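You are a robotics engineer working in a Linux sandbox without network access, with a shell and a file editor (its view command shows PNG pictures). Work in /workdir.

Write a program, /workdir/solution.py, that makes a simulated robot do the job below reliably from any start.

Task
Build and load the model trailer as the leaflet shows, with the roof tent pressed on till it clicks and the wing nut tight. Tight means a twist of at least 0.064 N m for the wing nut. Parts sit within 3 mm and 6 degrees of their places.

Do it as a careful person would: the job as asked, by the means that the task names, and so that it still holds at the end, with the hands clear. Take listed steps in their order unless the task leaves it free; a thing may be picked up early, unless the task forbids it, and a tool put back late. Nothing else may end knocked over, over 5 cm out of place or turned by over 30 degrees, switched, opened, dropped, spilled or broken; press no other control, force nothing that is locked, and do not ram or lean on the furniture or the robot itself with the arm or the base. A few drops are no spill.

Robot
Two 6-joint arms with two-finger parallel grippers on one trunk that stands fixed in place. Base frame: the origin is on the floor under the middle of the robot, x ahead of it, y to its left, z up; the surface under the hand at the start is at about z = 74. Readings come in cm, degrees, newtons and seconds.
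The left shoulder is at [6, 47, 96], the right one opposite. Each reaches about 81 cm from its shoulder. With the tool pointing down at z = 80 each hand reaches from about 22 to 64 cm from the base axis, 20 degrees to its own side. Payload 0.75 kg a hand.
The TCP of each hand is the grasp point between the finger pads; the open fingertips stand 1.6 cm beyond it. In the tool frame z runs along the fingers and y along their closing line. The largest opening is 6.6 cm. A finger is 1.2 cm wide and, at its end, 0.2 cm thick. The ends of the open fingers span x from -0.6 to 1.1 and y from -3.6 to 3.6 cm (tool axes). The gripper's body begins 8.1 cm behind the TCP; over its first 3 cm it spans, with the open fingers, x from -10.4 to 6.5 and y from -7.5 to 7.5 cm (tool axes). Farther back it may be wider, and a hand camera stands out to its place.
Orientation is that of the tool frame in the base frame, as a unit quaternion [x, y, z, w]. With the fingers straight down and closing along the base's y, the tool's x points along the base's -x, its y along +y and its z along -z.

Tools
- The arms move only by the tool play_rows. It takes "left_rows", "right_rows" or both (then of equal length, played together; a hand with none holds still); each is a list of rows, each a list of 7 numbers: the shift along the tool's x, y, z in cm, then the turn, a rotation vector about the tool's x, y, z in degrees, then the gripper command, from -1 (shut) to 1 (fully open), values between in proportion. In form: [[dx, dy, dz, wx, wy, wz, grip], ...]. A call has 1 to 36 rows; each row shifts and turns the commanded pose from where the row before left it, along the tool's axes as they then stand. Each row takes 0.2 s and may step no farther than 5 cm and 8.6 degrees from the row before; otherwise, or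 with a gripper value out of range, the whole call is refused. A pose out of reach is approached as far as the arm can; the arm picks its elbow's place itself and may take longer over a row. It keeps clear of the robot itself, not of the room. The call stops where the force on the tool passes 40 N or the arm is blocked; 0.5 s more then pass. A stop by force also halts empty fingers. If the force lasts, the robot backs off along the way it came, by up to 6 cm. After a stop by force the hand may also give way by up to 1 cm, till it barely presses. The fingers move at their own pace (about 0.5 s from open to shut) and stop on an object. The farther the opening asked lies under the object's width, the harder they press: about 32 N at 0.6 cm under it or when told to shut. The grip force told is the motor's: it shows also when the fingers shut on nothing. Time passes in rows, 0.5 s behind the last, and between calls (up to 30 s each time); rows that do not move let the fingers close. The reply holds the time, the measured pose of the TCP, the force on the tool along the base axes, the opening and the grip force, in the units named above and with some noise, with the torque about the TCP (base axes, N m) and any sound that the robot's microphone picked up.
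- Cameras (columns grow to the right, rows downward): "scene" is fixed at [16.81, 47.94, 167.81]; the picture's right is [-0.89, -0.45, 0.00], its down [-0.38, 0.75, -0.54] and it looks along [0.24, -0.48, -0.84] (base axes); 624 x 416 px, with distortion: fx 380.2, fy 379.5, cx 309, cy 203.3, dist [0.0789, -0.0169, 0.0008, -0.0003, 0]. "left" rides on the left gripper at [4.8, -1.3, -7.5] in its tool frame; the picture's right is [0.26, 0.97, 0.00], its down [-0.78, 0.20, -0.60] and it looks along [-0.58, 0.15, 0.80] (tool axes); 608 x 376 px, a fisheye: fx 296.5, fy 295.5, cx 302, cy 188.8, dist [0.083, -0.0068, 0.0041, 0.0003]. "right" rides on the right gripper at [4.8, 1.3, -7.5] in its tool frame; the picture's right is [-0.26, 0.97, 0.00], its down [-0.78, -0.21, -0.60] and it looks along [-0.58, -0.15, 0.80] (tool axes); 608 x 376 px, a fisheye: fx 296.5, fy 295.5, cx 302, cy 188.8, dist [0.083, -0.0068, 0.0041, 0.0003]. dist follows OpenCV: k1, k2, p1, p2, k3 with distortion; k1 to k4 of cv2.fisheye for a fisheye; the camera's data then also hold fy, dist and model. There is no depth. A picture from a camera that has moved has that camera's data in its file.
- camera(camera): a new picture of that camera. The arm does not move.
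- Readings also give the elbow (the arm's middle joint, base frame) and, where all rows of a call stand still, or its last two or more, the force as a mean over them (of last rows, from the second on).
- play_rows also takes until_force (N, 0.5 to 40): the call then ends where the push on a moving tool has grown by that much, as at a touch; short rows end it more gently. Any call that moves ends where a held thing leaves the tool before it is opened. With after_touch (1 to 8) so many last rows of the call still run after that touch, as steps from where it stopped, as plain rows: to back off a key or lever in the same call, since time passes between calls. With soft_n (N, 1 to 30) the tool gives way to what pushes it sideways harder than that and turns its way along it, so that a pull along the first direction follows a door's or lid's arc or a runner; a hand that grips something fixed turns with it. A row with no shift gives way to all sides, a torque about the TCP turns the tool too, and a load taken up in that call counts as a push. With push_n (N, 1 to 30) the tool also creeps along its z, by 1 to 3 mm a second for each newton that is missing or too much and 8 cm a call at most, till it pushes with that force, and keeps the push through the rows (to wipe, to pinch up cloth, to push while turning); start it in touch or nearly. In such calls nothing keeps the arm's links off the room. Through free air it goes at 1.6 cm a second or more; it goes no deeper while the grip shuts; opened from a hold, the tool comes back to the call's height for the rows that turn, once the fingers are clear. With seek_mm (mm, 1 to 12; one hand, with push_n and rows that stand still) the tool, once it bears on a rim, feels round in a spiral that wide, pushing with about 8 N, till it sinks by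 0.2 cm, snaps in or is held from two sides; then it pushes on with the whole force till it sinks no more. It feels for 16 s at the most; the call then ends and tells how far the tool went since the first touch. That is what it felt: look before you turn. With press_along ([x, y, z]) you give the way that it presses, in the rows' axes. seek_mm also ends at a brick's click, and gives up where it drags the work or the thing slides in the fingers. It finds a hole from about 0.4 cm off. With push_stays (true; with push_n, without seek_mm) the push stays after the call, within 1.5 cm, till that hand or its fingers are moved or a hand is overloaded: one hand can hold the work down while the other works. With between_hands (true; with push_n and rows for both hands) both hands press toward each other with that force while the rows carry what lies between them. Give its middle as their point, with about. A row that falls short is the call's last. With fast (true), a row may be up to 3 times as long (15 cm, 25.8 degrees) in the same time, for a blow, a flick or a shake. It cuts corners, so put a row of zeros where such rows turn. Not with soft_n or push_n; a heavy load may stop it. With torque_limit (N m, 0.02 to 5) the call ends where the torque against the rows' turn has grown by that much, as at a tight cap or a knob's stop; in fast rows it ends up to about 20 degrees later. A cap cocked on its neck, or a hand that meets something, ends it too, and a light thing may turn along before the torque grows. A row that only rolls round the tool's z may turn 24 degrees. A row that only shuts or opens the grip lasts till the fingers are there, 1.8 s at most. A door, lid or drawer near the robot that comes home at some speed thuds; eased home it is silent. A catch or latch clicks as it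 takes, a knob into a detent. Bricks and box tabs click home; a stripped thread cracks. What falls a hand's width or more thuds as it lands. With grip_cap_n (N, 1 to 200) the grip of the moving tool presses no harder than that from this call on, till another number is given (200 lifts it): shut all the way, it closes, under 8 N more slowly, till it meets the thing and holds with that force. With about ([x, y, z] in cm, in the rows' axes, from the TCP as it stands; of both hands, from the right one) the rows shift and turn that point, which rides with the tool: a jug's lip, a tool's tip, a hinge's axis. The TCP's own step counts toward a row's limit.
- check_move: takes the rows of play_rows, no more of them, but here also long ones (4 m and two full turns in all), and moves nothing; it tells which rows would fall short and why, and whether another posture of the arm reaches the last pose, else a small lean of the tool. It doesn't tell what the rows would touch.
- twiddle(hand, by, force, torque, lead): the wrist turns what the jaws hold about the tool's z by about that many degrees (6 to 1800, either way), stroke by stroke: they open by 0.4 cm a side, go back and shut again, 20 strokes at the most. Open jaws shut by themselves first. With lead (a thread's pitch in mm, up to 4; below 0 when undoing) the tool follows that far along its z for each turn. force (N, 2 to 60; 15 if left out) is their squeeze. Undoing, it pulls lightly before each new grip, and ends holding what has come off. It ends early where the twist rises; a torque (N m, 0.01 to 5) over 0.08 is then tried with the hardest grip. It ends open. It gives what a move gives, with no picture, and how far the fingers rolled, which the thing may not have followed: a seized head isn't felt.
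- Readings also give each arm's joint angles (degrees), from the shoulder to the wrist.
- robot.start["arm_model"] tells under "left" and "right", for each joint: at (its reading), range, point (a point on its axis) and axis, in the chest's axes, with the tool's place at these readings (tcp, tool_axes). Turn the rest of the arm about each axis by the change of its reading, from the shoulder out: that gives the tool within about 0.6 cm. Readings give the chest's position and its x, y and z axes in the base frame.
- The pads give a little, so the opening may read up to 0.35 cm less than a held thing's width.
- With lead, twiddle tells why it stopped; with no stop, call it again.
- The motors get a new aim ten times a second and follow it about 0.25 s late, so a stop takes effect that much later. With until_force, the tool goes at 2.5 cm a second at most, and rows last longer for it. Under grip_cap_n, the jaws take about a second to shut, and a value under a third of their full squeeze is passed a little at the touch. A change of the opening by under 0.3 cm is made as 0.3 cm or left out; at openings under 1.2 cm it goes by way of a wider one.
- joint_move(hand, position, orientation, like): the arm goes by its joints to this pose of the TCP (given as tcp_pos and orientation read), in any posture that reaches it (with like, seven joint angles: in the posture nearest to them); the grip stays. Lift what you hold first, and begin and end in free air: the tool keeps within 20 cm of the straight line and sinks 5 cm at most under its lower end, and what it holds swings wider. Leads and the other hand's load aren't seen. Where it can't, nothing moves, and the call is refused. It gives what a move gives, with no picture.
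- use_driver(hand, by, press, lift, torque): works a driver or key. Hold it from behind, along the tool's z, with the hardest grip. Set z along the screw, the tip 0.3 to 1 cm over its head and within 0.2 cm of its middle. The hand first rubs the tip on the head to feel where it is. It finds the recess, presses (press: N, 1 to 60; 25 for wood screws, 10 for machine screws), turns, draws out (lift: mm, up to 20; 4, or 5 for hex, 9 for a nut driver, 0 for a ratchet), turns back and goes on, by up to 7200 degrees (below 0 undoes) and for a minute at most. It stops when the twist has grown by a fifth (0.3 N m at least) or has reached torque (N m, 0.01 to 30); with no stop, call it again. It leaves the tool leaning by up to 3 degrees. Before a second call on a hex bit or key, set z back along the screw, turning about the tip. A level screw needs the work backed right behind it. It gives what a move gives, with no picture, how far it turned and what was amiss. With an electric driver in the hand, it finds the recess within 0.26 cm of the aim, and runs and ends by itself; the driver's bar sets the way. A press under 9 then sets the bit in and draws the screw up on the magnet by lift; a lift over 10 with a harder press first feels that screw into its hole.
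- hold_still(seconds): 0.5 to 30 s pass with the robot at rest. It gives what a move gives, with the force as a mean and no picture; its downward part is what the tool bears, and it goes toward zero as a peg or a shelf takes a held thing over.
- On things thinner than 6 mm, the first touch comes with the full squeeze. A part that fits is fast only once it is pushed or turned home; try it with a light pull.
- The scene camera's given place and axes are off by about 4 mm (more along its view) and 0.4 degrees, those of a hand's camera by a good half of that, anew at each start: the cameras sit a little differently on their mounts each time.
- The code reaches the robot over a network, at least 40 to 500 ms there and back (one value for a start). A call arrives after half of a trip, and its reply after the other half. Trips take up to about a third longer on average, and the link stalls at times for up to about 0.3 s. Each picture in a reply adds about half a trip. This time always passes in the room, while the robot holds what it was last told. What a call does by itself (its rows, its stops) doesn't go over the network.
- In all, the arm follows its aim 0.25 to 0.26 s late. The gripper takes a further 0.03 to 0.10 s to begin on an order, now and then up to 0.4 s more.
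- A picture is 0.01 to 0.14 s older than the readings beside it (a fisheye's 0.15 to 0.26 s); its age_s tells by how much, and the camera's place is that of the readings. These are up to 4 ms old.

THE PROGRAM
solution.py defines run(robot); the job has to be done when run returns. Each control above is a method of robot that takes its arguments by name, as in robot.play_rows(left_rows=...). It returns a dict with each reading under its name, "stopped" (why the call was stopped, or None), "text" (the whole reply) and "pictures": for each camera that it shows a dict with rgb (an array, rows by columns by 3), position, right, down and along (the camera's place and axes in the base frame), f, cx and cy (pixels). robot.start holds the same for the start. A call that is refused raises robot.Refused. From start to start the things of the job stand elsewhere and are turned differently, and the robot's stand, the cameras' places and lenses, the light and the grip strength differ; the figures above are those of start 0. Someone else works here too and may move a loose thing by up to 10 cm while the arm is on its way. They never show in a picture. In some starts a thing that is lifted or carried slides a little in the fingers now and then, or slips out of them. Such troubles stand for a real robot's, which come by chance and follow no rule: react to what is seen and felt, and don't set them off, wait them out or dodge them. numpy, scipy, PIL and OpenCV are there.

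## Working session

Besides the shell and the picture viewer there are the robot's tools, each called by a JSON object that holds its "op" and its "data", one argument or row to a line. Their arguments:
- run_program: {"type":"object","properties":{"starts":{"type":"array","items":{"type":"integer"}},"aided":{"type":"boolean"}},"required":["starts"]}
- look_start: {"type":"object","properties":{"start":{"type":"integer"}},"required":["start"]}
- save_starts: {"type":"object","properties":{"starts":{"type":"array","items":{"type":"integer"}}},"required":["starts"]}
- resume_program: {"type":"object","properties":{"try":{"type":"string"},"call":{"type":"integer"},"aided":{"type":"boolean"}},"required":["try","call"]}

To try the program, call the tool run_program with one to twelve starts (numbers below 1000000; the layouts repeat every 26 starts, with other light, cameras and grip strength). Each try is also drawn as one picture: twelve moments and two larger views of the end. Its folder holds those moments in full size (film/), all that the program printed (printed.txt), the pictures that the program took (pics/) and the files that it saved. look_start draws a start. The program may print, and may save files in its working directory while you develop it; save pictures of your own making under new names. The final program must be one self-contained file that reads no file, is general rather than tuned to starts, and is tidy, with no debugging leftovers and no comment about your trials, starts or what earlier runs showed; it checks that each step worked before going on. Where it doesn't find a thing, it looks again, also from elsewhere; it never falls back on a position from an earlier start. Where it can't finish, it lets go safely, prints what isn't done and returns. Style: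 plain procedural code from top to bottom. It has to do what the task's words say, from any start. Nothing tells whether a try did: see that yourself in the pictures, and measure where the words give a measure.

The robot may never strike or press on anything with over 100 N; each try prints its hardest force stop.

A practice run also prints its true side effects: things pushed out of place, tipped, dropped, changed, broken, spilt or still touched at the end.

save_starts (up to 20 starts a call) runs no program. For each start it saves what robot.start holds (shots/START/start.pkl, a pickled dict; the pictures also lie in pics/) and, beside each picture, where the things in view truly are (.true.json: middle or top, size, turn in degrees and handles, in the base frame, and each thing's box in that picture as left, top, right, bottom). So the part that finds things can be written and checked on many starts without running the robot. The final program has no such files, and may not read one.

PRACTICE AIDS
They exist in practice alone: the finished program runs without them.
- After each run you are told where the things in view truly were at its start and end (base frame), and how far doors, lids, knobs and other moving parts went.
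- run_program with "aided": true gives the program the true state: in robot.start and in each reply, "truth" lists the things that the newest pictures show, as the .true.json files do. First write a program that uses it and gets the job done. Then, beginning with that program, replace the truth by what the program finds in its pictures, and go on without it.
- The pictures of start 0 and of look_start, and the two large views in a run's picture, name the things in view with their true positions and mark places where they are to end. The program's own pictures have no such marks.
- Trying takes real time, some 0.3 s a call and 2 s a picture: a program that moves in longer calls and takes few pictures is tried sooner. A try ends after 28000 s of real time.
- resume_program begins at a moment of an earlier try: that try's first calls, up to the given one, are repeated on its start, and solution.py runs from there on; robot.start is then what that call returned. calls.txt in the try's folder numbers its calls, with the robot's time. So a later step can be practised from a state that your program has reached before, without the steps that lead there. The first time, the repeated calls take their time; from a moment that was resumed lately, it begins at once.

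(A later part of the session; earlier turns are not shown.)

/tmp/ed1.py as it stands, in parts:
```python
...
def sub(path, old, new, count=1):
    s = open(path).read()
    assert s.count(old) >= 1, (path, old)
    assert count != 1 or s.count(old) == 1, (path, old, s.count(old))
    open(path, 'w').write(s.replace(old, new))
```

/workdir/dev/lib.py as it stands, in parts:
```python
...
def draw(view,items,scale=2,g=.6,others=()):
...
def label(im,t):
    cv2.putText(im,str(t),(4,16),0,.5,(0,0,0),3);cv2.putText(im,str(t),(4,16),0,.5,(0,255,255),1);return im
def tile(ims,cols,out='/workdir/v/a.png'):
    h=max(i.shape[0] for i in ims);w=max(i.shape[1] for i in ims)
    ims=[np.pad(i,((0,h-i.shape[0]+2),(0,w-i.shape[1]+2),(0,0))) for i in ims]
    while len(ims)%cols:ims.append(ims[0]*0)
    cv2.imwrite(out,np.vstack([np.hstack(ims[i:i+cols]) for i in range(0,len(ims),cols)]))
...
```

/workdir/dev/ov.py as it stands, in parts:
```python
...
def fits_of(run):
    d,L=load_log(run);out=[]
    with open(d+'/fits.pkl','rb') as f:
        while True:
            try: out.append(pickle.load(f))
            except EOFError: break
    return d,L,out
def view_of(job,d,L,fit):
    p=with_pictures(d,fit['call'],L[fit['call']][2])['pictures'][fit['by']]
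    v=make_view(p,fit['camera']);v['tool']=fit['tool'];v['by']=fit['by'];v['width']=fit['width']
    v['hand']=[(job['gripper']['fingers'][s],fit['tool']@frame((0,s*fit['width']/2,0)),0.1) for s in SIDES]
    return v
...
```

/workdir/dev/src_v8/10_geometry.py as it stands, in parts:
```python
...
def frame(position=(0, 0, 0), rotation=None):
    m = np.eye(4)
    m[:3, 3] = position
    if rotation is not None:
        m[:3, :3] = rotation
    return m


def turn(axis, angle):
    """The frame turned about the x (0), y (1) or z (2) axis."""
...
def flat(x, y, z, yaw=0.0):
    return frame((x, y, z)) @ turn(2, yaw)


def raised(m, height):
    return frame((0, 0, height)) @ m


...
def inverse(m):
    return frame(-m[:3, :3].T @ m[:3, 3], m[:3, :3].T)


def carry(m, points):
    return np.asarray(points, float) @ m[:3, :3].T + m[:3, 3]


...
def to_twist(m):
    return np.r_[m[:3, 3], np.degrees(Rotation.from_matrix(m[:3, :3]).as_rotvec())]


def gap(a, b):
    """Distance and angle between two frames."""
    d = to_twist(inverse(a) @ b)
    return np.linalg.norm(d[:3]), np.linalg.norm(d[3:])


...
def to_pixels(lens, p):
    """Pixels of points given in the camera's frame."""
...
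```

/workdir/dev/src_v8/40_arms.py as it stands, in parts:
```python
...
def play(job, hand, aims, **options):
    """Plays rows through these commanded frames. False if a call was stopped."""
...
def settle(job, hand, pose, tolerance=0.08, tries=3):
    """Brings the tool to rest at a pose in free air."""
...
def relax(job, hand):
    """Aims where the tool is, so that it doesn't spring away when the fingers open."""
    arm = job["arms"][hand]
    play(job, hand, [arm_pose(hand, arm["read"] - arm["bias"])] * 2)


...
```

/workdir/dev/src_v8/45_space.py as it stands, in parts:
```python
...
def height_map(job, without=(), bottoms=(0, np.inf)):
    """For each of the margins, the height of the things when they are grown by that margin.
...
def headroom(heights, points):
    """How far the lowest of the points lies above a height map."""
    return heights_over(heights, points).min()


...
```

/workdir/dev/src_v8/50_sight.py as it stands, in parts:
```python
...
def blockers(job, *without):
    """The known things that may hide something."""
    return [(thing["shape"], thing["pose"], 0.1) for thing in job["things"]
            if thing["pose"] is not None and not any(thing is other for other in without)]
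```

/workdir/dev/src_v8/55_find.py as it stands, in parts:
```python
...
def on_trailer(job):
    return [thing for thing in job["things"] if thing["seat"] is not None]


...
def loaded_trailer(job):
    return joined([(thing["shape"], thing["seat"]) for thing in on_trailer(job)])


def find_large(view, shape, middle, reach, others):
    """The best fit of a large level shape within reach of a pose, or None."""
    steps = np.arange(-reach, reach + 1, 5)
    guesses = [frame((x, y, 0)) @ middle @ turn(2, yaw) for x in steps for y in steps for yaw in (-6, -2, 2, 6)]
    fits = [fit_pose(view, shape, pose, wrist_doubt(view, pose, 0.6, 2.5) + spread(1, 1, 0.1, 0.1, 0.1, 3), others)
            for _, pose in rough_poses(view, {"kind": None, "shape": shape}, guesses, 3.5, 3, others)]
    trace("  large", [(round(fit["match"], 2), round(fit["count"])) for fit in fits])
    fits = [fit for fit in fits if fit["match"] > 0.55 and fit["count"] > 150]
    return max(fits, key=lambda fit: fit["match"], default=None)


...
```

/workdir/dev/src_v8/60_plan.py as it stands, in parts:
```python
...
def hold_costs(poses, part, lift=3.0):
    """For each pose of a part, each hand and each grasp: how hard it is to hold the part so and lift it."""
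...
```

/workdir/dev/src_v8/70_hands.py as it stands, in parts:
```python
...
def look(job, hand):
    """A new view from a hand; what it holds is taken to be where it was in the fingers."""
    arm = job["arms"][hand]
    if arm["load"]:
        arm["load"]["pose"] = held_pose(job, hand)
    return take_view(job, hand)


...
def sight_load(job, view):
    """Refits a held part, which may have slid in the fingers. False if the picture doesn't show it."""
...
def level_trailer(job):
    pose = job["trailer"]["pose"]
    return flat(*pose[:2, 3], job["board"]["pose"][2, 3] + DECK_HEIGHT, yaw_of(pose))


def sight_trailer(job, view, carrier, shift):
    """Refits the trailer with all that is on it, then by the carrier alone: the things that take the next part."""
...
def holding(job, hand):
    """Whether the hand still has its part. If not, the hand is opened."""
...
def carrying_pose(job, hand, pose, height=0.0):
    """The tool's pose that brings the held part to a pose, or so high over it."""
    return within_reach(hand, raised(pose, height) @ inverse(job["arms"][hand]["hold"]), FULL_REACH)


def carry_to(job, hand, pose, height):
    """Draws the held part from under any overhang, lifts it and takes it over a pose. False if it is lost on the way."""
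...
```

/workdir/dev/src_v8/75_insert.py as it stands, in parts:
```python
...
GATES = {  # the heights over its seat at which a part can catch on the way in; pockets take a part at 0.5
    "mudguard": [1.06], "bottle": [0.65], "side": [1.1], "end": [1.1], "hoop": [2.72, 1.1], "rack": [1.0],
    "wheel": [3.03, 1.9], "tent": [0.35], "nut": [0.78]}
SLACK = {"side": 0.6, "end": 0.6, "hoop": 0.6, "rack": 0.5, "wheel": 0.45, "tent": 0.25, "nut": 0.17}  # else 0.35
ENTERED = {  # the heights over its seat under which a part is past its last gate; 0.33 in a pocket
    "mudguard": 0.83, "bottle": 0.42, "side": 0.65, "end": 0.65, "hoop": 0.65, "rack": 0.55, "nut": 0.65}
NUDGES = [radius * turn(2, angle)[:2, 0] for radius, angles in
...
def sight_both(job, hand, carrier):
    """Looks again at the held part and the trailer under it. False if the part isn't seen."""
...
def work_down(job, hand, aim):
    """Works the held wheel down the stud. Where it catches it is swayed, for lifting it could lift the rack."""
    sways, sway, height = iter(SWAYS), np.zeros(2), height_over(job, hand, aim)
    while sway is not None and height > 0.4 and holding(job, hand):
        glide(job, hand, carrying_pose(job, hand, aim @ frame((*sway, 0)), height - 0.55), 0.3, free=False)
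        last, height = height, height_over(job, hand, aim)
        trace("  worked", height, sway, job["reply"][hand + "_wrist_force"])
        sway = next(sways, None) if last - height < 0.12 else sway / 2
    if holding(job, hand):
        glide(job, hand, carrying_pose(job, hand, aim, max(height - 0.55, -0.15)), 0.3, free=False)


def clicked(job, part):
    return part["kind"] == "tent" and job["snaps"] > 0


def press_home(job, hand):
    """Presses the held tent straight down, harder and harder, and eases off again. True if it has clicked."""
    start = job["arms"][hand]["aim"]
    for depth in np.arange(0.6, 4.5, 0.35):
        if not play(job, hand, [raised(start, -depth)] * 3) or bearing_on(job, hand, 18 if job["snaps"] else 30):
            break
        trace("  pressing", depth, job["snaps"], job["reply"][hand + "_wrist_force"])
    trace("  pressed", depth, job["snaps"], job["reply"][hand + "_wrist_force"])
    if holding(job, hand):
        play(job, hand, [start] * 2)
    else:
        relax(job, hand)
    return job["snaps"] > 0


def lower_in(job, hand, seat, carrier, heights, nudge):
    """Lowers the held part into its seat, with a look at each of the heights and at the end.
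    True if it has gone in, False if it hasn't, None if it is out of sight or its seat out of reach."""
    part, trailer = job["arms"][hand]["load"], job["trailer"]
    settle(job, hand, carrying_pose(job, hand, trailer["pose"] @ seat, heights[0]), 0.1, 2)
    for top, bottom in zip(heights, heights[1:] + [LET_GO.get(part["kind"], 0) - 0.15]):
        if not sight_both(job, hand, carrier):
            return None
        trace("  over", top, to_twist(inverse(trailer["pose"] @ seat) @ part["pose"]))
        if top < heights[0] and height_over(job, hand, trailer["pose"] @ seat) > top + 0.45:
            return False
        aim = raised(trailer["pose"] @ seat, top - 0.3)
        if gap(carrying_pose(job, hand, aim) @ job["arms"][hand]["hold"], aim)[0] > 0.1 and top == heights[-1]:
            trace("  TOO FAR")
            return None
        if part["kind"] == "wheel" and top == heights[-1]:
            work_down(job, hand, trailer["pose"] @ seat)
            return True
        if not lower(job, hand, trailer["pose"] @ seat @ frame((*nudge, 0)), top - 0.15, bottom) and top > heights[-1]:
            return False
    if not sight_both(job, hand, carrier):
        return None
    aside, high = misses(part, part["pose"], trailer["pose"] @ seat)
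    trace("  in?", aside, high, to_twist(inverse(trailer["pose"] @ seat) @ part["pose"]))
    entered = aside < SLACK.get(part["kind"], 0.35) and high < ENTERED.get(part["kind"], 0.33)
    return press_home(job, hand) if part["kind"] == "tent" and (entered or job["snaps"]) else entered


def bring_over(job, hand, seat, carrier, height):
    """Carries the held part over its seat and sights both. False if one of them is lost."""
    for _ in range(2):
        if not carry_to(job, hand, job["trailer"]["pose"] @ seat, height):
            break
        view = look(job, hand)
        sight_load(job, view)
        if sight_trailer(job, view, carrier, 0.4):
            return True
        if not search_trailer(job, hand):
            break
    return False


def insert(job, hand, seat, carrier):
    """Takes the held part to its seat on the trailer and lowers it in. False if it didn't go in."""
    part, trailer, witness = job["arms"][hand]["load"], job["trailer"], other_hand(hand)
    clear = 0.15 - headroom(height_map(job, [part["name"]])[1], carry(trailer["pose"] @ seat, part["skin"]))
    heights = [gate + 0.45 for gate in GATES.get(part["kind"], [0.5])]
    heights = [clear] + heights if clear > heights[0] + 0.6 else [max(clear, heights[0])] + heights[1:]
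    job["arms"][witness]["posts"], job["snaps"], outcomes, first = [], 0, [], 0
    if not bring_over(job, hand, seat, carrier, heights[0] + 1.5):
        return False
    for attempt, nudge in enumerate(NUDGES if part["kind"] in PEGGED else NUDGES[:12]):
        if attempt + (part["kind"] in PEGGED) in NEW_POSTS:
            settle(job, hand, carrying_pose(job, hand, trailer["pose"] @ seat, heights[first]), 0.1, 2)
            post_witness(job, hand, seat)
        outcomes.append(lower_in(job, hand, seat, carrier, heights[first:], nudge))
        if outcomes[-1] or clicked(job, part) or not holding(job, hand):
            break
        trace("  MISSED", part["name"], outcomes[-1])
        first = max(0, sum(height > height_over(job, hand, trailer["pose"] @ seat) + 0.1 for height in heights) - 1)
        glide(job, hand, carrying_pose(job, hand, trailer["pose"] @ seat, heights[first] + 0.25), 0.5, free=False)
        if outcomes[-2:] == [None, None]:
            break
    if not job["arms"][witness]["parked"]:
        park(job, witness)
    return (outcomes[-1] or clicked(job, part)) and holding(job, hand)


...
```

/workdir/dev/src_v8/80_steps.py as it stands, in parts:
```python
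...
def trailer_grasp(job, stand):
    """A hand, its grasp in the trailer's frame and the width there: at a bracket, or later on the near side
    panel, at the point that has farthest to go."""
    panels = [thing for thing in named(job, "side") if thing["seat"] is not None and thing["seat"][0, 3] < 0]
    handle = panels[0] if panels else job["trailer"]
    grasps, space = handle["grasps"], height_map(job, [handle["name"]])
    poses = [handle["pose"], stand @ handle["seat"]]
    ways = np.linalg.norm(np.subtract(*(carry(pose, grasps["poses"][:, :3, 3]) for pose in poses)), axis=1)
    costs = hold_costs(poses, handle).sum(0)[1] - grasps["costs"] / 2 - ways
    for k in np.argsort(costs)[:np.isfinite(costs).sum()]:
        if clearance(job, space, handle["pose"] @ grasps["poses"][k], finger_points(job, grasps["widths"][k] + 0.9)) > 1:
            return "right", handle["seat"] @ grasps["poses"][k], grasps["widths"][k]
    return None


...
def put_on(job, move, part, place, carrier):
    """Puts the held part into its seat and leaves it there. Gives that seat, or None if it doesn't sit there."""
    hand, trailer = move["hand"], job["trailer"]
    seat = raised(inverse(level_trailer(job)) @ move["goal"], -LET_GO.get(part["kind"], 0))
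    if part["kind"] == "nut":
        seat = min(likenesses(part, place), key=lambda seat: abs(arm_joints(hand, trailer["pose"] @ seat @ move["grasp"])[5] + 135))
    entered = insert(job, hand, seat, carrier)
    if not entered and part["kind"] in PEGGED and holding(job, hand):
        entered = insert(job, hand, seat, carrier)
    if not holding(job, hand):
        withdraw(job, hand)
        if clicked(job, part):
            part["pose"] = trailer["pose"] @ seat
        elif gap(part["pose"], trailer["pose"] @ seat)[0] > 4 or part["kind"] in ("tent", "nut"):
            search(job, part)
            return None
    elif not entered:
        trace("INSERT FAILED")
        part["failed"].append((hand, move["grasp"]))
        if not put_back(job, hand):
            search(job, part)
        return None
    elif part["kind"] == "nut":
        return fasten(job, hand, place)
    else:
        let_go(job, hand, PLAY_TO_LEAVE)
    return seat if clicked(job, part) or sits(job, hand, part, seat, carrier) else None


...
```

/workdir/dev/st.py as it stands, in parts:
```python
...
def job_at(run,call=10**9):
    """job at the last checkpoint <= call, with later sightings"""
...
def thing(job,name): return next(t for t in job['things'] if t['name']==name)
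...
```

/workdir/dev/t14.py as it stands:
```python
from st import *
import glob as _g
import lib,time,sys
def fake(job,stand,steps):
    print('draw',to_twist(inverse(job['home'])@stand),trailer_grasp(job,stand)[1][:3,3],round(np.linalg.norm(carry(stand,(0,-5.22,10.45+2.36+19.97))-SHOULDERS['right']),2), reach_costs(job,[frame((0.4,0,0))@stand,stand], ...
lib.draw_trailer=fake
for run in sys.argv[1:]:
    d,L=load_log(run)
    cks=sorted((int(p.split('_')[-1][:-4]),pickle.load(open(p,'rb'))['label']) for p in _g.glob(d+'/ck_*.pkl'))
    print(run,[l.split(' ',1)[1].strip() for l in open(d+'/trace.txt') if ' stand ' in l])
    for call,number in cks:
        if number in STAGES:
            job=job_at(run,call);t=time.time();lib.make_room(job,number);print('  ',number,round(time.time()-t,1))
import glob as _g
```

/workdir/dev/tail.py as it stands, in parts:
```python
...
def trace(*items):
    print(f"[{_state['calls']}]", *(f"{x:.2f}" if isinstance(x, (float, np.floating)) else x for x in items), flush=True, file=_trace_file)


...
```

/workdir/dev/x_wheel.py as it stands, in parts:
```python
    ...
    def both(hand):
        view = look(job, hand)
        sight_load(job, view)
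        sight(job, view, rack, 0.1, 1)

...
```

```bash
cd /workdir; cat > /tmp/e1.py <<'EOF'
exec(open('/tmp/ed1.py').read())
I='/workdir/src/75_insert.py'
sub(I,'''"tent": 0.25, "nut": 0.17}  # else 0.35''','''"tent": 0.25, "nut": 0.19}  # else 0.35''')
sub(I,'''"hoop": 0.65, "rack": 0.55, "nut": 0.65}''','''"hoop": 0.65, "rack": 0.55, "nut": 1.1}''')
sub(I,'''    """Presses the held tent straight down, harder and harder, and eases off again. True if it has clicked."""''',
'''    """Presses the held tent straight down, harder and harder. True if it has clicked.
    The fingers may slide down it, so the hand eases off where it is: going back up would lift the rack."""''')
sub(I,'''    if holding(job, hand):
        play(job, hand, [start] * 2)
    else:
        relax(job, hand)
    return job["snaps"] > 0
''','''    holding(job, hand)
    relax(job, hand)
    return job["snaps"] > 0


def in_reach(job, hand, seat):
    """Whether the arm can bring the part to the mouth of its seat, the way it now lies in the fingers."""
    mouth = raised(job["trailer"]["pose"] @ seat, GATES.get(job["arms"][hand]["load"]["kind"], [0.5])[-1])
    return gap(carrying_pose(job, hand, mouth) @ job["arms"][hand]["hold"], mouth)[0] < 0.1
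''')
sub(I,'''        if not sight_both(job, hand, carrier):
            return None
        trace("  over", top''','''        if not (sight_both(job, hand, carrier) and in_reach(job, hand, seat)):
            return None
        trace("  over", top''')
sub(I,'''        aim = raised(trailer["pose"] @ seat, top - 0.3)
        if gap(carrying_pose(job, hand, aim) @ job["arms"][hand]["hold"], aim)[0] > 0.1 and top == heights[-1]:
            trace("  TOO FAR")
            return None
''','')
sub(I,'''    """Carries the held part over its seat and sights both. False if one of them is lost."""
    for _ in range(2):
        if not carry_to(job, hand, job["trailer"]["pose"] @ seat, height):
            break
        view = look(job, hand)
        sight_load(job, view)
        if sight_trailer(job, view, carrier, 0.4):
            return True
''','''    """Carries the held part over its seat and sights both. False if one of them is lost or the seat out of reach."""
    for _ in range(2):
        if not (holding(job, hand) and in_reach(job, hand, seat) and carry_to(job, hand, job["trailer"]["pose"] @ seat, height)):
            break
        view = look(job, hand)
        sight_load(job, view)
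        if sight_trailer(job, view, carrier, 0.4):
            if not in_reach(job, hand, seat):
                break
            settle(job, hand, carrying_pose(job, hand, job["trailer"]["pose"] @ seat, height - 0.3), 0.4, 1)
            return True
''')
sub(I,'''    clear = 0.15 - headroom(height_map(job, [part["name"]])[1], carry''','''    clear = -0.15 - headroom(height_map(job, [part["name"]])[2], carry''')
sub(I,'''        if outcomes[-1] or clicked(job, part) or not holding(job, hand):
            break
        trace("  MISSED", part["name"], outcomes[-1])
''','''        if outcomes[-1] or clicked(job, part) or not (holding(job, hand) and in_reach(job, hand, seat)):
            break
        trace("  MISSED", part["name"], outcomes[-1])
''')
S='/workdir/src/80_steps.py'
sub(S,'''    panel, at the point that has farthest to go."""''','''    panel, at the point that has farthest to go. Pushing is preferred, for a pull can jam the near wheel."""''')
sub(S,'''    ways = np.linalg.norm(np.subtract(*(carry(pose, grasps["poses"][:, :3, 3]) for pose in poses)), axis=1)
    costs = hold_costs(poses, handle).sum(0)[1] - grasps["costs"] / 2 - ways
''','''    start, end = (carry(pose, grasps["poses"][:, :3, 3]) for pose in poses)
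    costs = hold_costs(poses, handle).sum(0)[1] - grasps["costs"] / 2
    costs -= np.linalg.norm(end - start, axis=1) + 0.5 * np.maximum(0, end[:, 0] - start[:, 0])
''')
F='/workdir/src/55_find.py'
sub(F,'''def find_large(view, shape, middle, reach, others):
    """The best fit of a large level shape within reach of a pose, or None."""
    steps = np.arange(-reach, reach + 1, 5)
    guesses = [frame((x, y, 0)) @ middle @ turn(2, yaw) for x in steps for y in steps for yaw in (-6, -2, 2, 6)]
''','''def find_large(view, shape, middle, reach, angle, others):
    """The best fit of a large level shape within so far and such an angle of a pose, or None."""
    steps, yaws = range(-reach, reach + 1, 5), range(-angle, angle + 1, 4)
    guesses = [frame((x, y, 0)) @ middle @ turn(2, yaw) for x, y, yaw in product(steps, steps, yaws)]
''')
EOF
python3 /tmp/e1.py; grep -n "find_large(" src/*.py; sed -n 40,86p src/55_find.py
```

```text
src/55_find.py:86:def find_large(view, shape, middle, reach, angle, others):
src/55_find.py:341:            fit = find_large(view, shape, pose, 5, others) if known or name == "trailer" else None
src/70_hands.py:131:        fit = find_large(view, loaded_trailer(job), level_trailer(job), 10, blockers(job, *on_trailer(job)))
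def surface_pixels(view, thing, pose, others):
    """Pixels that the thing would fill."""
    points = thing["skin"][np.random.default_rng(0).permutation(len(thing["skin"]))[:60]]
    points = carry(pose, 0.9 * points + 0.1 * points.mean(0))
    pixels = to_pixels(view["lens"], carry(inverse(view["camera"]), points))
    return pixels[in_picture(view, pixels) & ~hidden(points, view["camera"][:3, 3], [*view["hand"], *others])]


def rough_poses(view, thing, guesses, radius, keep, others=()):
    """Slides each guess over the table, up to radius each way, and gives those that best meet the picture."""
    found, tint = [], suits(colours_of(view), thing["kind"]) if thing["kind"] in TINTS else None
    for guess in guesses:
        index = visible_edges(view, thing["shape"], guess, others)
        if len(index) < 12:
            continue
        index = index[np.random.default_rng(0).permutation(len(index))[:200]]
        pixels, normals, weights, motion = project_edges(view, thing["shape"], guess, index)
        motion = motion[:, :, :3] @ guess[:2, :3].T
        width = np.clip(np.ptp(pixels, axis=0).max() / 24, 1.2, 3)
        steps = np.arange(-radius, radius + 1e-6, max(radius / 14, 0.85 * width / np.abs(motion).max((1, 2)).mean()))
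        shifts = np.stack(np.meshgrid(steps, steps), -1).reshape(-1, 2)
        scores = nearness(view, pixels, normals, motion, shifts, width) @ weights / (weights.sum() + 3)
        if tint is not None:
            at = (surface_pixels(view, thing, guess, others) + (shifts @ motion.mean(0).T)[:, None]).astype(int)
            scores *= 0.2 + tint.take(at[..., 1] * tint.shape[1] + at[..., 0], mode="clip").sum(1) / (at.shape[1] + 1)
        found.append((scores.max(), frame((*shifts[scores.argmax()], 0)) @ guess))
    best = []
    for score, pose in sorted(found, key=lambda entry: -entry[0]):
        if len(best) < keep and all(np.dot(gap(pose, other), (1, 0.07)) > 1 for _, other in best):
            best.append((score, pose))
    return best


def on_trailer(job):
    return [thing for thing in job["things"] if thing["seat"] is not None]


def move_trailer(job, pose):
    for thing in on_trailer(job):
        thing["pose"] = pose @ thing["seat"]


def loaded_trailer(job):
    return joined([(thing["shape"], thing["seat"]) for thing in on_trailer(job)])


def find_large(view, shape, middle, reach, angle, others):
```

```bash
cd /workdir; cat > /tmp/e2.py <<'EOF'
exec(open('/tmp/ed1.py').read())
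sub('/workdir/src/75_insert.py','''    holding(job, hand)
    relax(job, hand)
''','''    relax(job, hand)
''')
sub('/workdir/src/55_find.py','find_large(view, shape, pose, 5, others)','find_large(view, shape, pose, 5, 6, others)')
sub('/workdir/src/70_hands.py','level_trailer(job), 10, blockers','level_trailer(job), 5, 30, blockers')
EOF
python3 /tmp/e2.py; python3 build.py; cd dev; python3 t14.py 031_start171 026_start145 030_start161 2>&1 | cut -c1-200; cat > t16.py <<'EOF'
from ov import *
import time
run='031_start171';d,L,F=fits_of(run)
job=job_at(run,1050)
f=[f for f in F if f['call']==1050][0]
for t in job['things']: t['pose'],t['seat']=f['things'][t['name']]
print(to_twist(job['trailer']['pose']))
for c in (1050,1059,1068):
    f=[f for f in F if f['call']==c][0];v=view_of(job,d,L,f);t=time.time()
    fit=find_large(v,loaded_trailer(job),level_trailer(job),5,30,blockers(job,*on_trailer(job)))
    print(c,fit and (fit['match'],to_twist(fit['pose'])),time.time()-t)
EOF
python3 t16.py
```

```text
2842 lines
031_start171 ['stand (-5.2, -1, -10) 15.60 30.10', 'stand (-6, -2, 0) 10.40 13.64', 'stand (-6.4, -2, 10) 8.13 13.17', 'stand (-6.4, -3, -20) 2.80 13.32']
stand (-5.2, -1, -10) 15.60 30.10
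draw [ -5.19  -1.07   0.     0.     0.   -10.  ] [-8.9   3.3  -1.28] 61.55 [[3.33]
 [2.96]]
   0 11.0
stand (-6, -2, 0) 10.40 13.64
draw [-5.97 -2.08  0.    0.    0.    0.  ] [-8.83  3.3  -1.23] 61.06 [[1.   0.57 0.2  0.05 1.11 0.53 0.32 1.   0.03]
 [1.   0.53 0.19 0.04 1.02 0.49 0.31 0.92 0.02]]
   1 19.5
stand (-6.4, -2, 10) 8.13 13.17
draw [-6.37 -2.09  0.    0.    0.   10.  ] [-5.6  -7.1   2.86] 61.5 [[1.78 0.29 0.58 0.06]
 [1.72 0.26 0.54 0.05]]
   10 10.1
stand (-6.4, -3, -20) 2.80 13.32
draw [ -6.36  -3.09   0.     0.     0.   -20.  ] [-5.6   6.68  2.93] 58.97 [[0.3  0.05 0.46 0.4 ]
 [0.3  0.03 0.41 0.29]]
   14 4.7
026_start145 ['stand (-5.2, -1, -10) 14.39 30.08', 'stand (-5.2, -2, 0) 10.95 16.04', 'stand (-6.4, -2, 10) 8.00 13.64', 'stand (-6.4, -2.8, -20) 2.79 13.25']
stand (-5.2, -1, -10) 15.56 30.08
draw [ -5.19  -1.07   0.     0.     0.   -10.  ] [-8.9   3.3  -1.28] 61.53 [[3.29]
 [2.94]]
   0 12.2
stand (-5.2, -2, 0) 11.11 16.12
draw [-5.17 -2.07  0.    0.    0.    0.  ] [-8.83  3.3  -1.23] 61.68 [[1.   0.65 0.23 0.06 1.22 0.57 0.37 1.34 0.05]
 [1.   0.61 0.21 0.05 1.16 0.55 0.34 1.12 0.04]]
   1 21.7
stand (-6.4, -2, 10) 8.12 14.36
draw [-6.37 -2.09  0.    0.    0.   10.  ] [-5.6   6.68  2.93] 61.48 [[1.77 0.28 0.57 0.06]
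 [1.72 0.26 0.54 0.05]]
   10 10.9
stand (-6.4, -3, -20) 2.79 13.29
draw [ -6.36  -3.09   0.     0.     0.   -20.  ] [-5.6   6.68  2.93] 58.95 [[0.3  0.05 0.46 0.39]
 [0.3  0.03 0.41 0.29]]
   14 4.7
030_start161 ['stand (-5.2, -1, -10) 14.73 29.95', 'stand (-5.8, -2, 0) 10.26 16.19', 'stand (-6.4, -2, 10) 8.12 13.27', 'stand (-5.8, -2.8, -26) 3.20 13.20']
stand (-5.2, -1, -10) 15.89 29.95
draw [ -5.21  -0.96   0.     0.     0.   -10.  ] [-8.9   3.3  -1.28] 61.86 [[9.02]
 [3.29]]
   0 13.0
stand (-6, -2, 0) 10.21 16.29
draw [-6.02 -1.95  0.    0.    0.    0.  ] [-8.83  3.3  -1.23] 61.37 [[1.   0.6  0.21 0.05 0.9  0.4  0.26 1.12 0.04]
 [1.   0.56 0.2  0.05 0.84 0.37 0.24 1.   0.02]]
   1 19.7
stand (-6.4, -2, 10) 8.25 13.34
draw [-6.42 -1.95  0.    0.    0.   10.  ] [-5.6  -7.1   2.86] 61.81 [[1.82 0.32 0.58 0.06]
 [1.76 0.28 0.57 0.06]]
   10 11.1
stand (-6, -3, -27) 3.13 13.23
draw [ -6.02  -2.95   0.     0.     0.   -27.  ] [-5.6   6.68  2.93] 59.25 [[0.34 0.05 0.46 0.53]
 [0.33 0.05 0.45 0.41]]
   14 5.0
[ 55.88 -12.38  81.05  -0.7   -0.67 -22.08]
  large [(np.float64(0.67), 429), (np.float64(0.68), 436), (np.float64(0.32), 129)]
1050 (np.float64(0.6774399555129619), array([54.02, -9.93, 81.09,  0.68, -0.66, -0.63])) 2.2142527103424072
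  large [(np.float64(0.67), 635), (np.float64(0.67), 638), (np.float64(0.53), 521)]
1059 (np.float64(0.669662497322257), array([54.06, -9.91, 81.  , -0.32, -0.21, -0.73])) 3.42897367477417
  large [(np.float64(0.7), 647), (np.float64(0.7), 648), (np.float64(0.34), 378)]
1068 (np.float64(0.7007813656131816), array([54.06, -9.9 , 81.  , -0.26, -0.21, -0.69])) 3.0497748851776123
```

```bash
cd /workdir/runs; for r in 031_*; do case $r in *171|*173|*175) continue;; esac; echo "== $r: $(tail -1 $r/printed.txt | cut -c15-)"; grep -E "NO PLAN|DRAG|HANDED|ELSEWHERE|SWAPPED|UNSEEN|FAILED|NO GRASP|LOST|SEARCH|REFOUND|NOT SEATED|SUSPECT" $r/trace.txt | cut -c1-90 | head -14; grep MISSED $r/trace.txt | awk '{print $3}' | sort | uniq -c | tr '\n' ' '; echo; python3 - $r <<'EOF'
import re,sys
out=[]
for l in open(sys.argv[1]+'/trace.txt'):
    m=re.match(r'\[(\d+)\]\s+load (\w+ \d) (\S+) (\S+) \[(.*)\]',l)
    if m:
        v=[float(x) for x in m[5].split()]
        if max(map(abs,v[3:]))>4.5 or max(map(abs,v[:3]))>0.4: out.append(f"{m[1]} {m[2]} {m[3]} {v}")
print('\n'.join('     slid '+o for o in out[:8]))
EOF
done
```

```text
== 031_start170:  calls 1131 real 3212 in robot 2509 cpu 330
[648]   SUSPECT cooler 1
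      3 cooler       5 hoop       3 side       1 wheel 
     slid 618 end 1 0.76 [0.1, 0.04, -0.59, 0.22, 1.32, 0.5]
     slid 919 wheel 1 0.78 [-0.16, -0.03, -0.01, 0.88, -4.82, 0.26]
== 031_start172:  calls 1444 real 3875 in robot 3083 cpu 367
[362]    GRASP FAILED 5.50 3.45 [-0.27 -0.11  0.39  0.09 -0.37 -0.07]
[363]    NO GRASP [-0.26 -0.12  0.37  0.08 -0.38 -0.1 ]
[427]   NOT SEATED chest 1
[883]   SUSPECT cooler 1
      1 bottle       2 cooler       4 end       1 mudguard       2 nut       8 rack       6 side       1 tank 
     slid 598 side 1 0.82 [0.07, 0.02, 0.24, -0.2, 4.68, 0.6]
     slid 644 side 2 0.87 [0.03, -0.06, 0.14, 0.98, 6.8, 0.75]
     slid 649 side 2 0.78 [0.03, -0.06, 0.19, 1.41, 8.16, 0.77]
     slid 658 side 2 0.82 [0.06, -0.05, 0.19, 1.22, 7.63, 0.67]
     slid 664 side 2 0.87 [0.04, -0.08, 0.24, 2.22, 8.06, 0.89]
     slid 673 side 2 0.80 [0.1, -0.08, 0.28, 0.92, 7.37, 0.47]
     slid 678 side 2 0.84 [-0.18, 0.03, -0.64, 4.32, 15.44, 1.45]
     slid 693 side 2 0.73 [-0.37, -0.09, 0.42, -1.86, -0.35, 0.55]
== 031_start174:  calls 1345 real 3468 in robot 2691 cpu 361
[238]    GRASP FAILED 6.59 5.50 [ 0.37 -0.08  0.25 -0.07  0.08 -0.12]
[239]    NO GRASP [ 0.34 -0.08  0.22 -0.04  0.06 -0.22]
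[566]   NOT SEATED bottle 1
[1208]    UNSEEN CLOSE nut 1
[1219] SEARCH nut 1 [32.07  0.46 74.75] 0.60 [  32.75   -2.36   73.88    0.07   -0.21 -120
      3 bottle       1 can       4 hoop       1 mudguard       3 rack       1 wheel 
     slid 446 can 1 0.72 [0.17, -0.02, -0.06, 0.68, 5.09, 0.54]
     slid 660 side 2 0.88 [0.02, 0.01, 0.22, -1.19, 8.98, 0.8]
== 031_start176:  calls 1111 real 3218 in robot 2521 cpu 315
      1 bottle       5 end       4 hoop       1 mudguard       1 tank       1 wheel 
     slid 408 side 1 0.87 [0.24, 0.09, -0.61, 1.37, -0.35, 0.03]
     slid 545 end 1 0.78 [0.01, 0.06, -0.49, -0.44, -1.02, 0.15]
     slid 579 end 1 0.74 [0.1, 0.06, -0.43, 1.7, -0.17, 0.03]
== 031_start177:  calls 1084 real 3256 in robot 2495 cpu 330
      3 can       3 hoop       1 mudguard       1 side       1 tank 

== 031_start178:  calls 1289 real 3574 in robot 2812 cpu 361
[335]    ELSEWHERE chest 1
[791]   NOT SEATED hoop 2
[1045] SEARCH wheel 1 [41.1  22.77 74.76] 0.93 [  38.32   17.3    74.76    0.18   -3.18 -1
      2 bottle       1 can       1 chest       6 hoop       5 mudguard       1 nut       3 rack 
     slid 242 tank 1 0.82 [0.08, 0.0, 0.55, 0.13, 2.99, -0.09]
     slid 680 end 1 0.68 [0.04, 0.0, -0.52, 4.72, -0.12, -0.02]
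     slid 824 hoop 2 0.78 [0.24, -0.02, -0.42, -1.36, -0.6, -0.63]
     slid 1158 nut 1 0.71 [-0.06, 0.06, -0.1, -8.66, 2.92, 1.37]
== 031_start179:  calls 1243 real 3419 in robot 2696 cpu 341
      1 bottle       3 can       1 end       2 nut       3 rack       1 tank       4 wheel 
     slid 625 end 2 0.77 [-0.07, -0.09, 0.43, 1.66, 0.68, 0.01]
     slid 743 hoop 2 0.87 [-0.19, -0.01, 0.23, -1.42, -7.92, -0.9]
== 031_start180:  calls 1062 real 2951 in robot 2266 cpu 315
      1 chest       2 end       4 hoop 
     slid 848 wheel 1 0.83 [-0.22, -0.07, 0.16, 1.62, -4.54, 0.29]
== 031_start181:  calls 1391 real 3567 in robot 2760 cpu 388
[107]    UNSEEN CLOSE mudguard 2
[117] SEARCH mudguard 2 [35.32 32.48 74.83] 0.81 [ 35.22  26.73  74.9   -0.06  -0.39 -90.0
[858]   SUSPECT cooler 1
[865]   NOT SEATED cooler 1
      5 can       1 cooler       4 end       2 hoop       1 mudguard       4 rack       7 side 
     slid 805 end 1 0.77 [-0.07, -0.03, 0.44, -0.39, 1.33, 0.18]
```

```bash
cd /workdir/runs; for r in 031_start170 031_start172 031_start181; do echo == $r; awk '/CHECKPOINT 3 /,/CHECKPOINT 4 /' $r/trace.txt | grep -E "MOVE|in\?|seated" | cut -c1-130 | head -12;  grep -E "inspected cooler|SUSPECT" -A0 $r/trace.txt; grep -A22 "SUSPECT cooler" $r/trace.txt | grep -E "seated|SEATED|MOVE|in\?"| cut -c1-130; done; echo; awk '/CHECKPOINT 4 /,/CHECKPOINT 5 /' 031_start172/trace.txt | grep -vE "^\[[0-9]+\] *(try|comb|carrier|trailer|lowered|ready)" | cut -c1-150 | head -50
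```

```text
== 031_start170
[188] MOVE cooler 1 left False 5.50 lean 23.18 30.00 [0.   1.03 2.88] [38.3  -0.23 74.75] 412.60
[207] MOVE cooler 1 right True 5.50 lean 5.00 5.00 [0.   0.52 3.22] [ 46.74 -14.24  80.99] 455.50
[229]   in? 0.13 0.34 [ 0.11  0.07  0.32  0.26 -0.24 -0.08]
[254]   in? 0.23 0.42 [ 0.18  0.14  0.4   0.18 -0.25 -0.09]
[264]   in? 0.15 0.37 [ 0.12  0.07  0.35  0.1  -0.38  0.31]
[283]   in? 0.05 0.15 [-0.01  0.02  0.01 -2.02 -1.79  0.25]
[289]   seated? 1 0.84 0 False
[291]   seated? 2 0.91 0 False
[648]   inspected cooler 1 3 0.83 0.89
[648]   SUSPECT cooler 1
--
[853]   inspected cooler 1 3 0.87 0
[649]   seated? 1 0.71 0 False
[651]   seated? 2 0.89 0 False
[651] MOVE hoop 2 right True 0.86 lean 9.98 10.00 [-0.56  0.    7.78] [46.39 -4.83 80.99] 1235.70
== 031_start172
[251] MOVE cooler 1 left False 4.10 lean 23.49 35.00 [ 0.45 -0.    3.24] [31.91 -4.47 73.93] 556.70
[270] MOVE cooler 1 right True 5.50 lean 0.00 0.00 [-0.   -0.4   3.26] [ 49.84 -14.13  81.02] 596.40
[300]   in? 0.16 0.38 [ 0.11  0.12  0.35  0.32 -0.37  0.02]
[324]   in? 0.37 0.56 [ 0.35  0.1   0.36 -0.21 -4.27  0.42]
[344]   in? 0.10 0.18 [-0.08  0.01  0.15 -0.12 -0.55  0.44]
[350]   seated? 1 0.89 0 False
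[352]   seated? 2 0.92 0 False
[883]   inspected cooler 1 3 0.76 0.80
[883]   SUSPECT cooler 1
--
[1023]   inspected cooler 1 3 0.80 0.82
[884]   seated? 1 0.73 0.83 [-0.09 -0.02  0.36 -0.75  0.59 -0.04]
[886]   seated? 2 0.82 0.87 [ 0.27  0.12  0.2  -0.16 -2.05 -0.33]
[888]   seated? 3 0.80 0.89 [ 0.27  0.12  0.2  -0.16 -2.05 -0.33]
[890]   seated? 4 0.79 0.82 [-0.28  0.16  0.32  0.96  2.71  0.09]
== 031_start181
[194] MOVE cooler 1 left False 4.10 lean 20.65 20.00 [0.84 0.   3.04] [27.22 -4.43 73.98] 407.60
[212] MOVE cooler 1 right True 5.50 lean 0.00 0.00 [-0.   -0.4   3.26] [46.67 -9.91 81.07] 443.80
[232]   in? 0.23 0.41 [ 0.18  0.13  0.36  0.64 -0.63 -0.23]
[246]   in? 0.06 0.14 [-0.02 -0.04  0.1  -0.49 -0.37 -0.21]
[252]   seated? 1 0.90 0 False
[254]   seated? 2 0.94 0 False
[865] MOVE cooler 1 right True 5.50 lean 3.07 0.00 [-0.   -0.4   3.26] [46.81 -9.86 81.07] 1470.50
[884]   in? 0.03 -0.03 [-0.01 -0.02 -0.03  0.   -0.03 -0.05]
[889]   seated? 1 0.92 0 False
[891]   seated? 2 0.94 0 False
[891] MOVE hoop 2 right True 0.86 lean 19.94 20.00 [2.5  0.   7.67] [46.74 -0.38 81.07] 1511.60
[942]   in? 0.06 0.15 [-0.05 -0.01  0.12 -0.08 -0.32  0.23]
[858]   inspected cooler 1 3 0.82 0.86
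[858]   SUSPECT cooler 1
--
[1039]   inspected cooler 1 3 0.90 0.90
[859]   seated? 1 0.78 0.96 [-0.17 -0.13  0.29 -0.39  1.63 -0.19]
[861]   seated? 2 0.88 0.94 [-0.17 -0.13  0.29 -0.39  1.63 -0.19]
[863]   seated? 3 0.85 0.91 [-0.22  0.02  0.15  1.16  2.84 -0.1 ]
[865]   seated? 4 0.87 0.93 [-0.22  0.02  0.15  1.16  2.84 -0.1 ]
[865]   NOT SEATED cooler 1

[352] CHECKPOINT 4 time 727.10 real 1241.68
[352]   plan 3.42 [2, 0] 0
[352] MOVE chest 1 left False 3.45 lean 20.09 20.00 [-0.86  0.    2.84] [31.83 -0.01 73.93] 727.10
[355]    sight chest 1 1.00 89.47 [ 0.08 -0.02  0.04 -0.35 -0.61  0.11]
[358]    sight chest 1 0.96 84.23 [-0.03 -0.02 -0.02  0.02 -0.03  0.13]
[362]    in [-0.27 -0.11  0.39  0.09 -0.37 -0.07]
[362]    GRASP FAILED 5.50 3.45 [-0.27 -0.11  0.39  0.09 -0.37 -0.07]
[363]    NO GRASP [-0.26 -0.12  0.37  0.08 -0.38 -0.1 ]
[366]   plan 3.54 [2, 0] 0
[366] MOVE chest 1 left False 3.45 lean 20.73 20.00 [-0.11  0.    3.11] [31.83 -0.01 73.93] 756.00
[368]    sight chest 1 0.87 79.21 [-0.13  0.01 -0.05  0.14  1.89  0.16]
[371]    sight chest 1 0.82 82.01 [ 0.02 -0.01  0.02 -0.1  -0.42  0.04]
[375]    in [ 0.16  0.2   0.36 -0.33  0.21  0.1 ]
[376]    shut 3.30 3.45 28.20
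[379]    load chest 1 0.87 89.38 [ 0.05  0.01 -0.08  0.35 -0.92  0.35]
[381]    down [ 0.02  0.05  0.11  0.04 -0.24  0.31]
[385]   plan 0.60 [0] 0
[385] MOVE chest 1 right True 3.45 lean 0.00 0.00 [-0.4   0.    3.06] [ 49.74 -19.71  81.02] 795.40
[388]    sight chest 1 0.93 85.41 [-0.09 -0.04  0.21 -1.26 -0.87  0.52]
[391]    sight chest 1 0.79 77.39 [-0.01 -0.   -0.02  0.01  0.26  0.16]
[395]    in [ 0.11  0.03  0.09 -0.23  0.04 -0.17]
[396]    shut 3.30 3.45 27.90
[399]    load chest 1 0.82 69.16 [-0.04 -0.01 -0.11  0.74 -1.08  0.2 ]
[402]    load chest 1 0.84 76.02 [ 0.01  0.   -0.03  0.16  0.   -0.17]
[402]   over 0.95 [0.09 0.05 1.03 0.06 0.19 0.17]
[419]    load chest 1 0.80 66.28 [-0.    0.    0.01 -0.19 -0.1  -0.05]
[419]   in? 0.15 0.12 [ 0.14  0.04  0.12 -0.05 -0.03 -0.1 ]
[424]   seated? 1 0.75 0 False
[427]   seated? 2 0.76 0.90 [ 0.08  0.16  0.22  2.72 -1.51 -0.38]
[427]   NOT SEATED chest 1
[427]   plan 0.61 [0] 0
[427] MOVE chest 1 right True 3.45 lean 3.22 0.00 [0.4  0.   3.06] [ 49.75 -19.74  81.02] 867.40
[429]    sight chest 1 0.93 83.01 [-0.19 -0.07  0.   -1.3   1.62  0.11]
[432]    sight chest 1 0.87 76.50 [-0.02 -0.01 -0.1  -0.66  0.12  0.13]
[434]    in [-0.01 -0.06  0.07  0.19  0.35  0.13]
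[435]    shut 3.30 3.45 28.10
[438]    load chest 1 0.83 70.43 [-0.08  0.    0.13  0.14  0.41  0.21]
[441]    load chest 1 0.81 68.88 [ 0.    0.01 -0.03 -0.11 -0.52 -0.15]
[441]   over 0.95 [-0.08  0.08  0.78 -0.23 -0.42  0.31]
[445]    load chest 1 0.86 72.20 [-0.   -0.01 -0.01  0.27 -0.2  -0.05]
[445]   in? 0.02 0.08 [ 0.02 -0.    0.06 -0.49 -0.16  0.01]
[450]   seated? 1 0.87 0 False
[452]   seated? 2 0.84 0.85 [ 0.11  0.1   0.2   3.38 -1.12 -0.08]
[454]   seated? 3 0.85 0.88 [ 0.11  0.1   0.2   3.38 -1.12 -0.08]
[456]   seated? 4 0.85 0.87 [-0.05  0.03  0.3   2.08  2.1   0.3 ]
[456] CHECKPOINT 5 time 918.40 real 1442.68
```

```bash
cd /workdir/dev; sed -n '/^\[865\] MOVE/,/^\[884\]/p' ../runs/031_start181/trace.txt | cut -c1-130 | head -20; cat > v2.py <<'EOF'
from ov import *
run=sys.argv[1];name=sys.argv[2];d,L,F=fits_of(run);job=job_at(run,40);ims=[];sc=4
seat=None
for c in eval(sys.argv[3]):
    fs=[f for f in F if f['call']==c and f['label']=='trailer'];v=view_of(job,d,L,fs[0])
    for t in job['things']: t['pose'],t['seat']=fs[-1]['things'][t['name']]
    t=thing(job,name);place=fs[0]['pose']@flat(*eval(sys.argv[4]))
    px=to_pixels(v['lens'],carry(inverse(v['camera']),carry(place,t['skin'].mean(0)[None])))[0].astype(int)
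    for items in ([],[(t['shape'],place)]):
        im=draw(v,items,sc,others=[(i[0],i[1],-0.02) for i in items])
        im=cv2.copyMakeBorder(im,300,300,300,300,cv2.BORDER_CONSTANT)
        ims.append(label(im[px[1]*sc+50:px[1]*sc+550,px[0]*sc+50:px[0]*sc+550].copy(),c))
tile(ims,4)
EOF
python3 v2.py 031_start181 "cooler 1" "[859,861,863,865]" "(0,0,0,0)"
```

```text
[865] MOVE cooler 1 right True 5.50 lean 3.07 0.00 [-0.   -0.4   3.26] [46.81 -9.86 81.07] 1470.50
[867]    sight cooler 1 0.94 74.54 [ 0.2   0.14 -0.01  0.76 -2.63 -0.72]
[870]    sight cooler 1 0.81 73.84 [-0.04 -0.04 -0.04  0.44  0.08 -0.03]
[872]    in [ 0.03 -0.07  0.05  0.28 -0.19 -0.17]
[873]    shut 5.29 5.50 32.10
[876]    load cooler 1 0.94 94.18 [ 0.06  0.   -0.02 -0.3  -0.98 -0.01]
[876]    trailer 0.69 377.93 [-0.02  0.11  0.09  0.57 -0.19 -0.1 ]
[876]     carrier 0.64 46.09 [-0.01  0.01  0.01  0.02 -0.    0.04]
[879]    load cooler 1 0.93 92.95 [ 0.    0.   -0.01 -0.16  0.07 -0.04]
[879]    trailer 0.63 360.06 [-0.   -0.02  0.04 -0.03  0.14 -0.1 ]
[879]     carrier 0.68 52.42 [-0.02 -0.   -0.   -0.01  0.01  0.02]
[879]   over 0.95 [-0.09 -0.    0.98  0.04  0.09  0.13]
[881]   ready 0 0.03 [ 0.01  0.03  0.89  0.24 -0.02 -0.06]
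[882]   lowered 0.32 [-0.02 -0.06  0.37 -0.02  0.04 -0.02] [1.2, 0.7, 2.1]
[883]   lowered -0.15 [ 0.02 -0.02 -0.02  0.1  -0.16 -0.02] [1.8, 0.8, 4.5]
[884]    load cooler 1 0.93 93.38 [-0.01  0.    0.01  0.07 -0.14  0.04]
```

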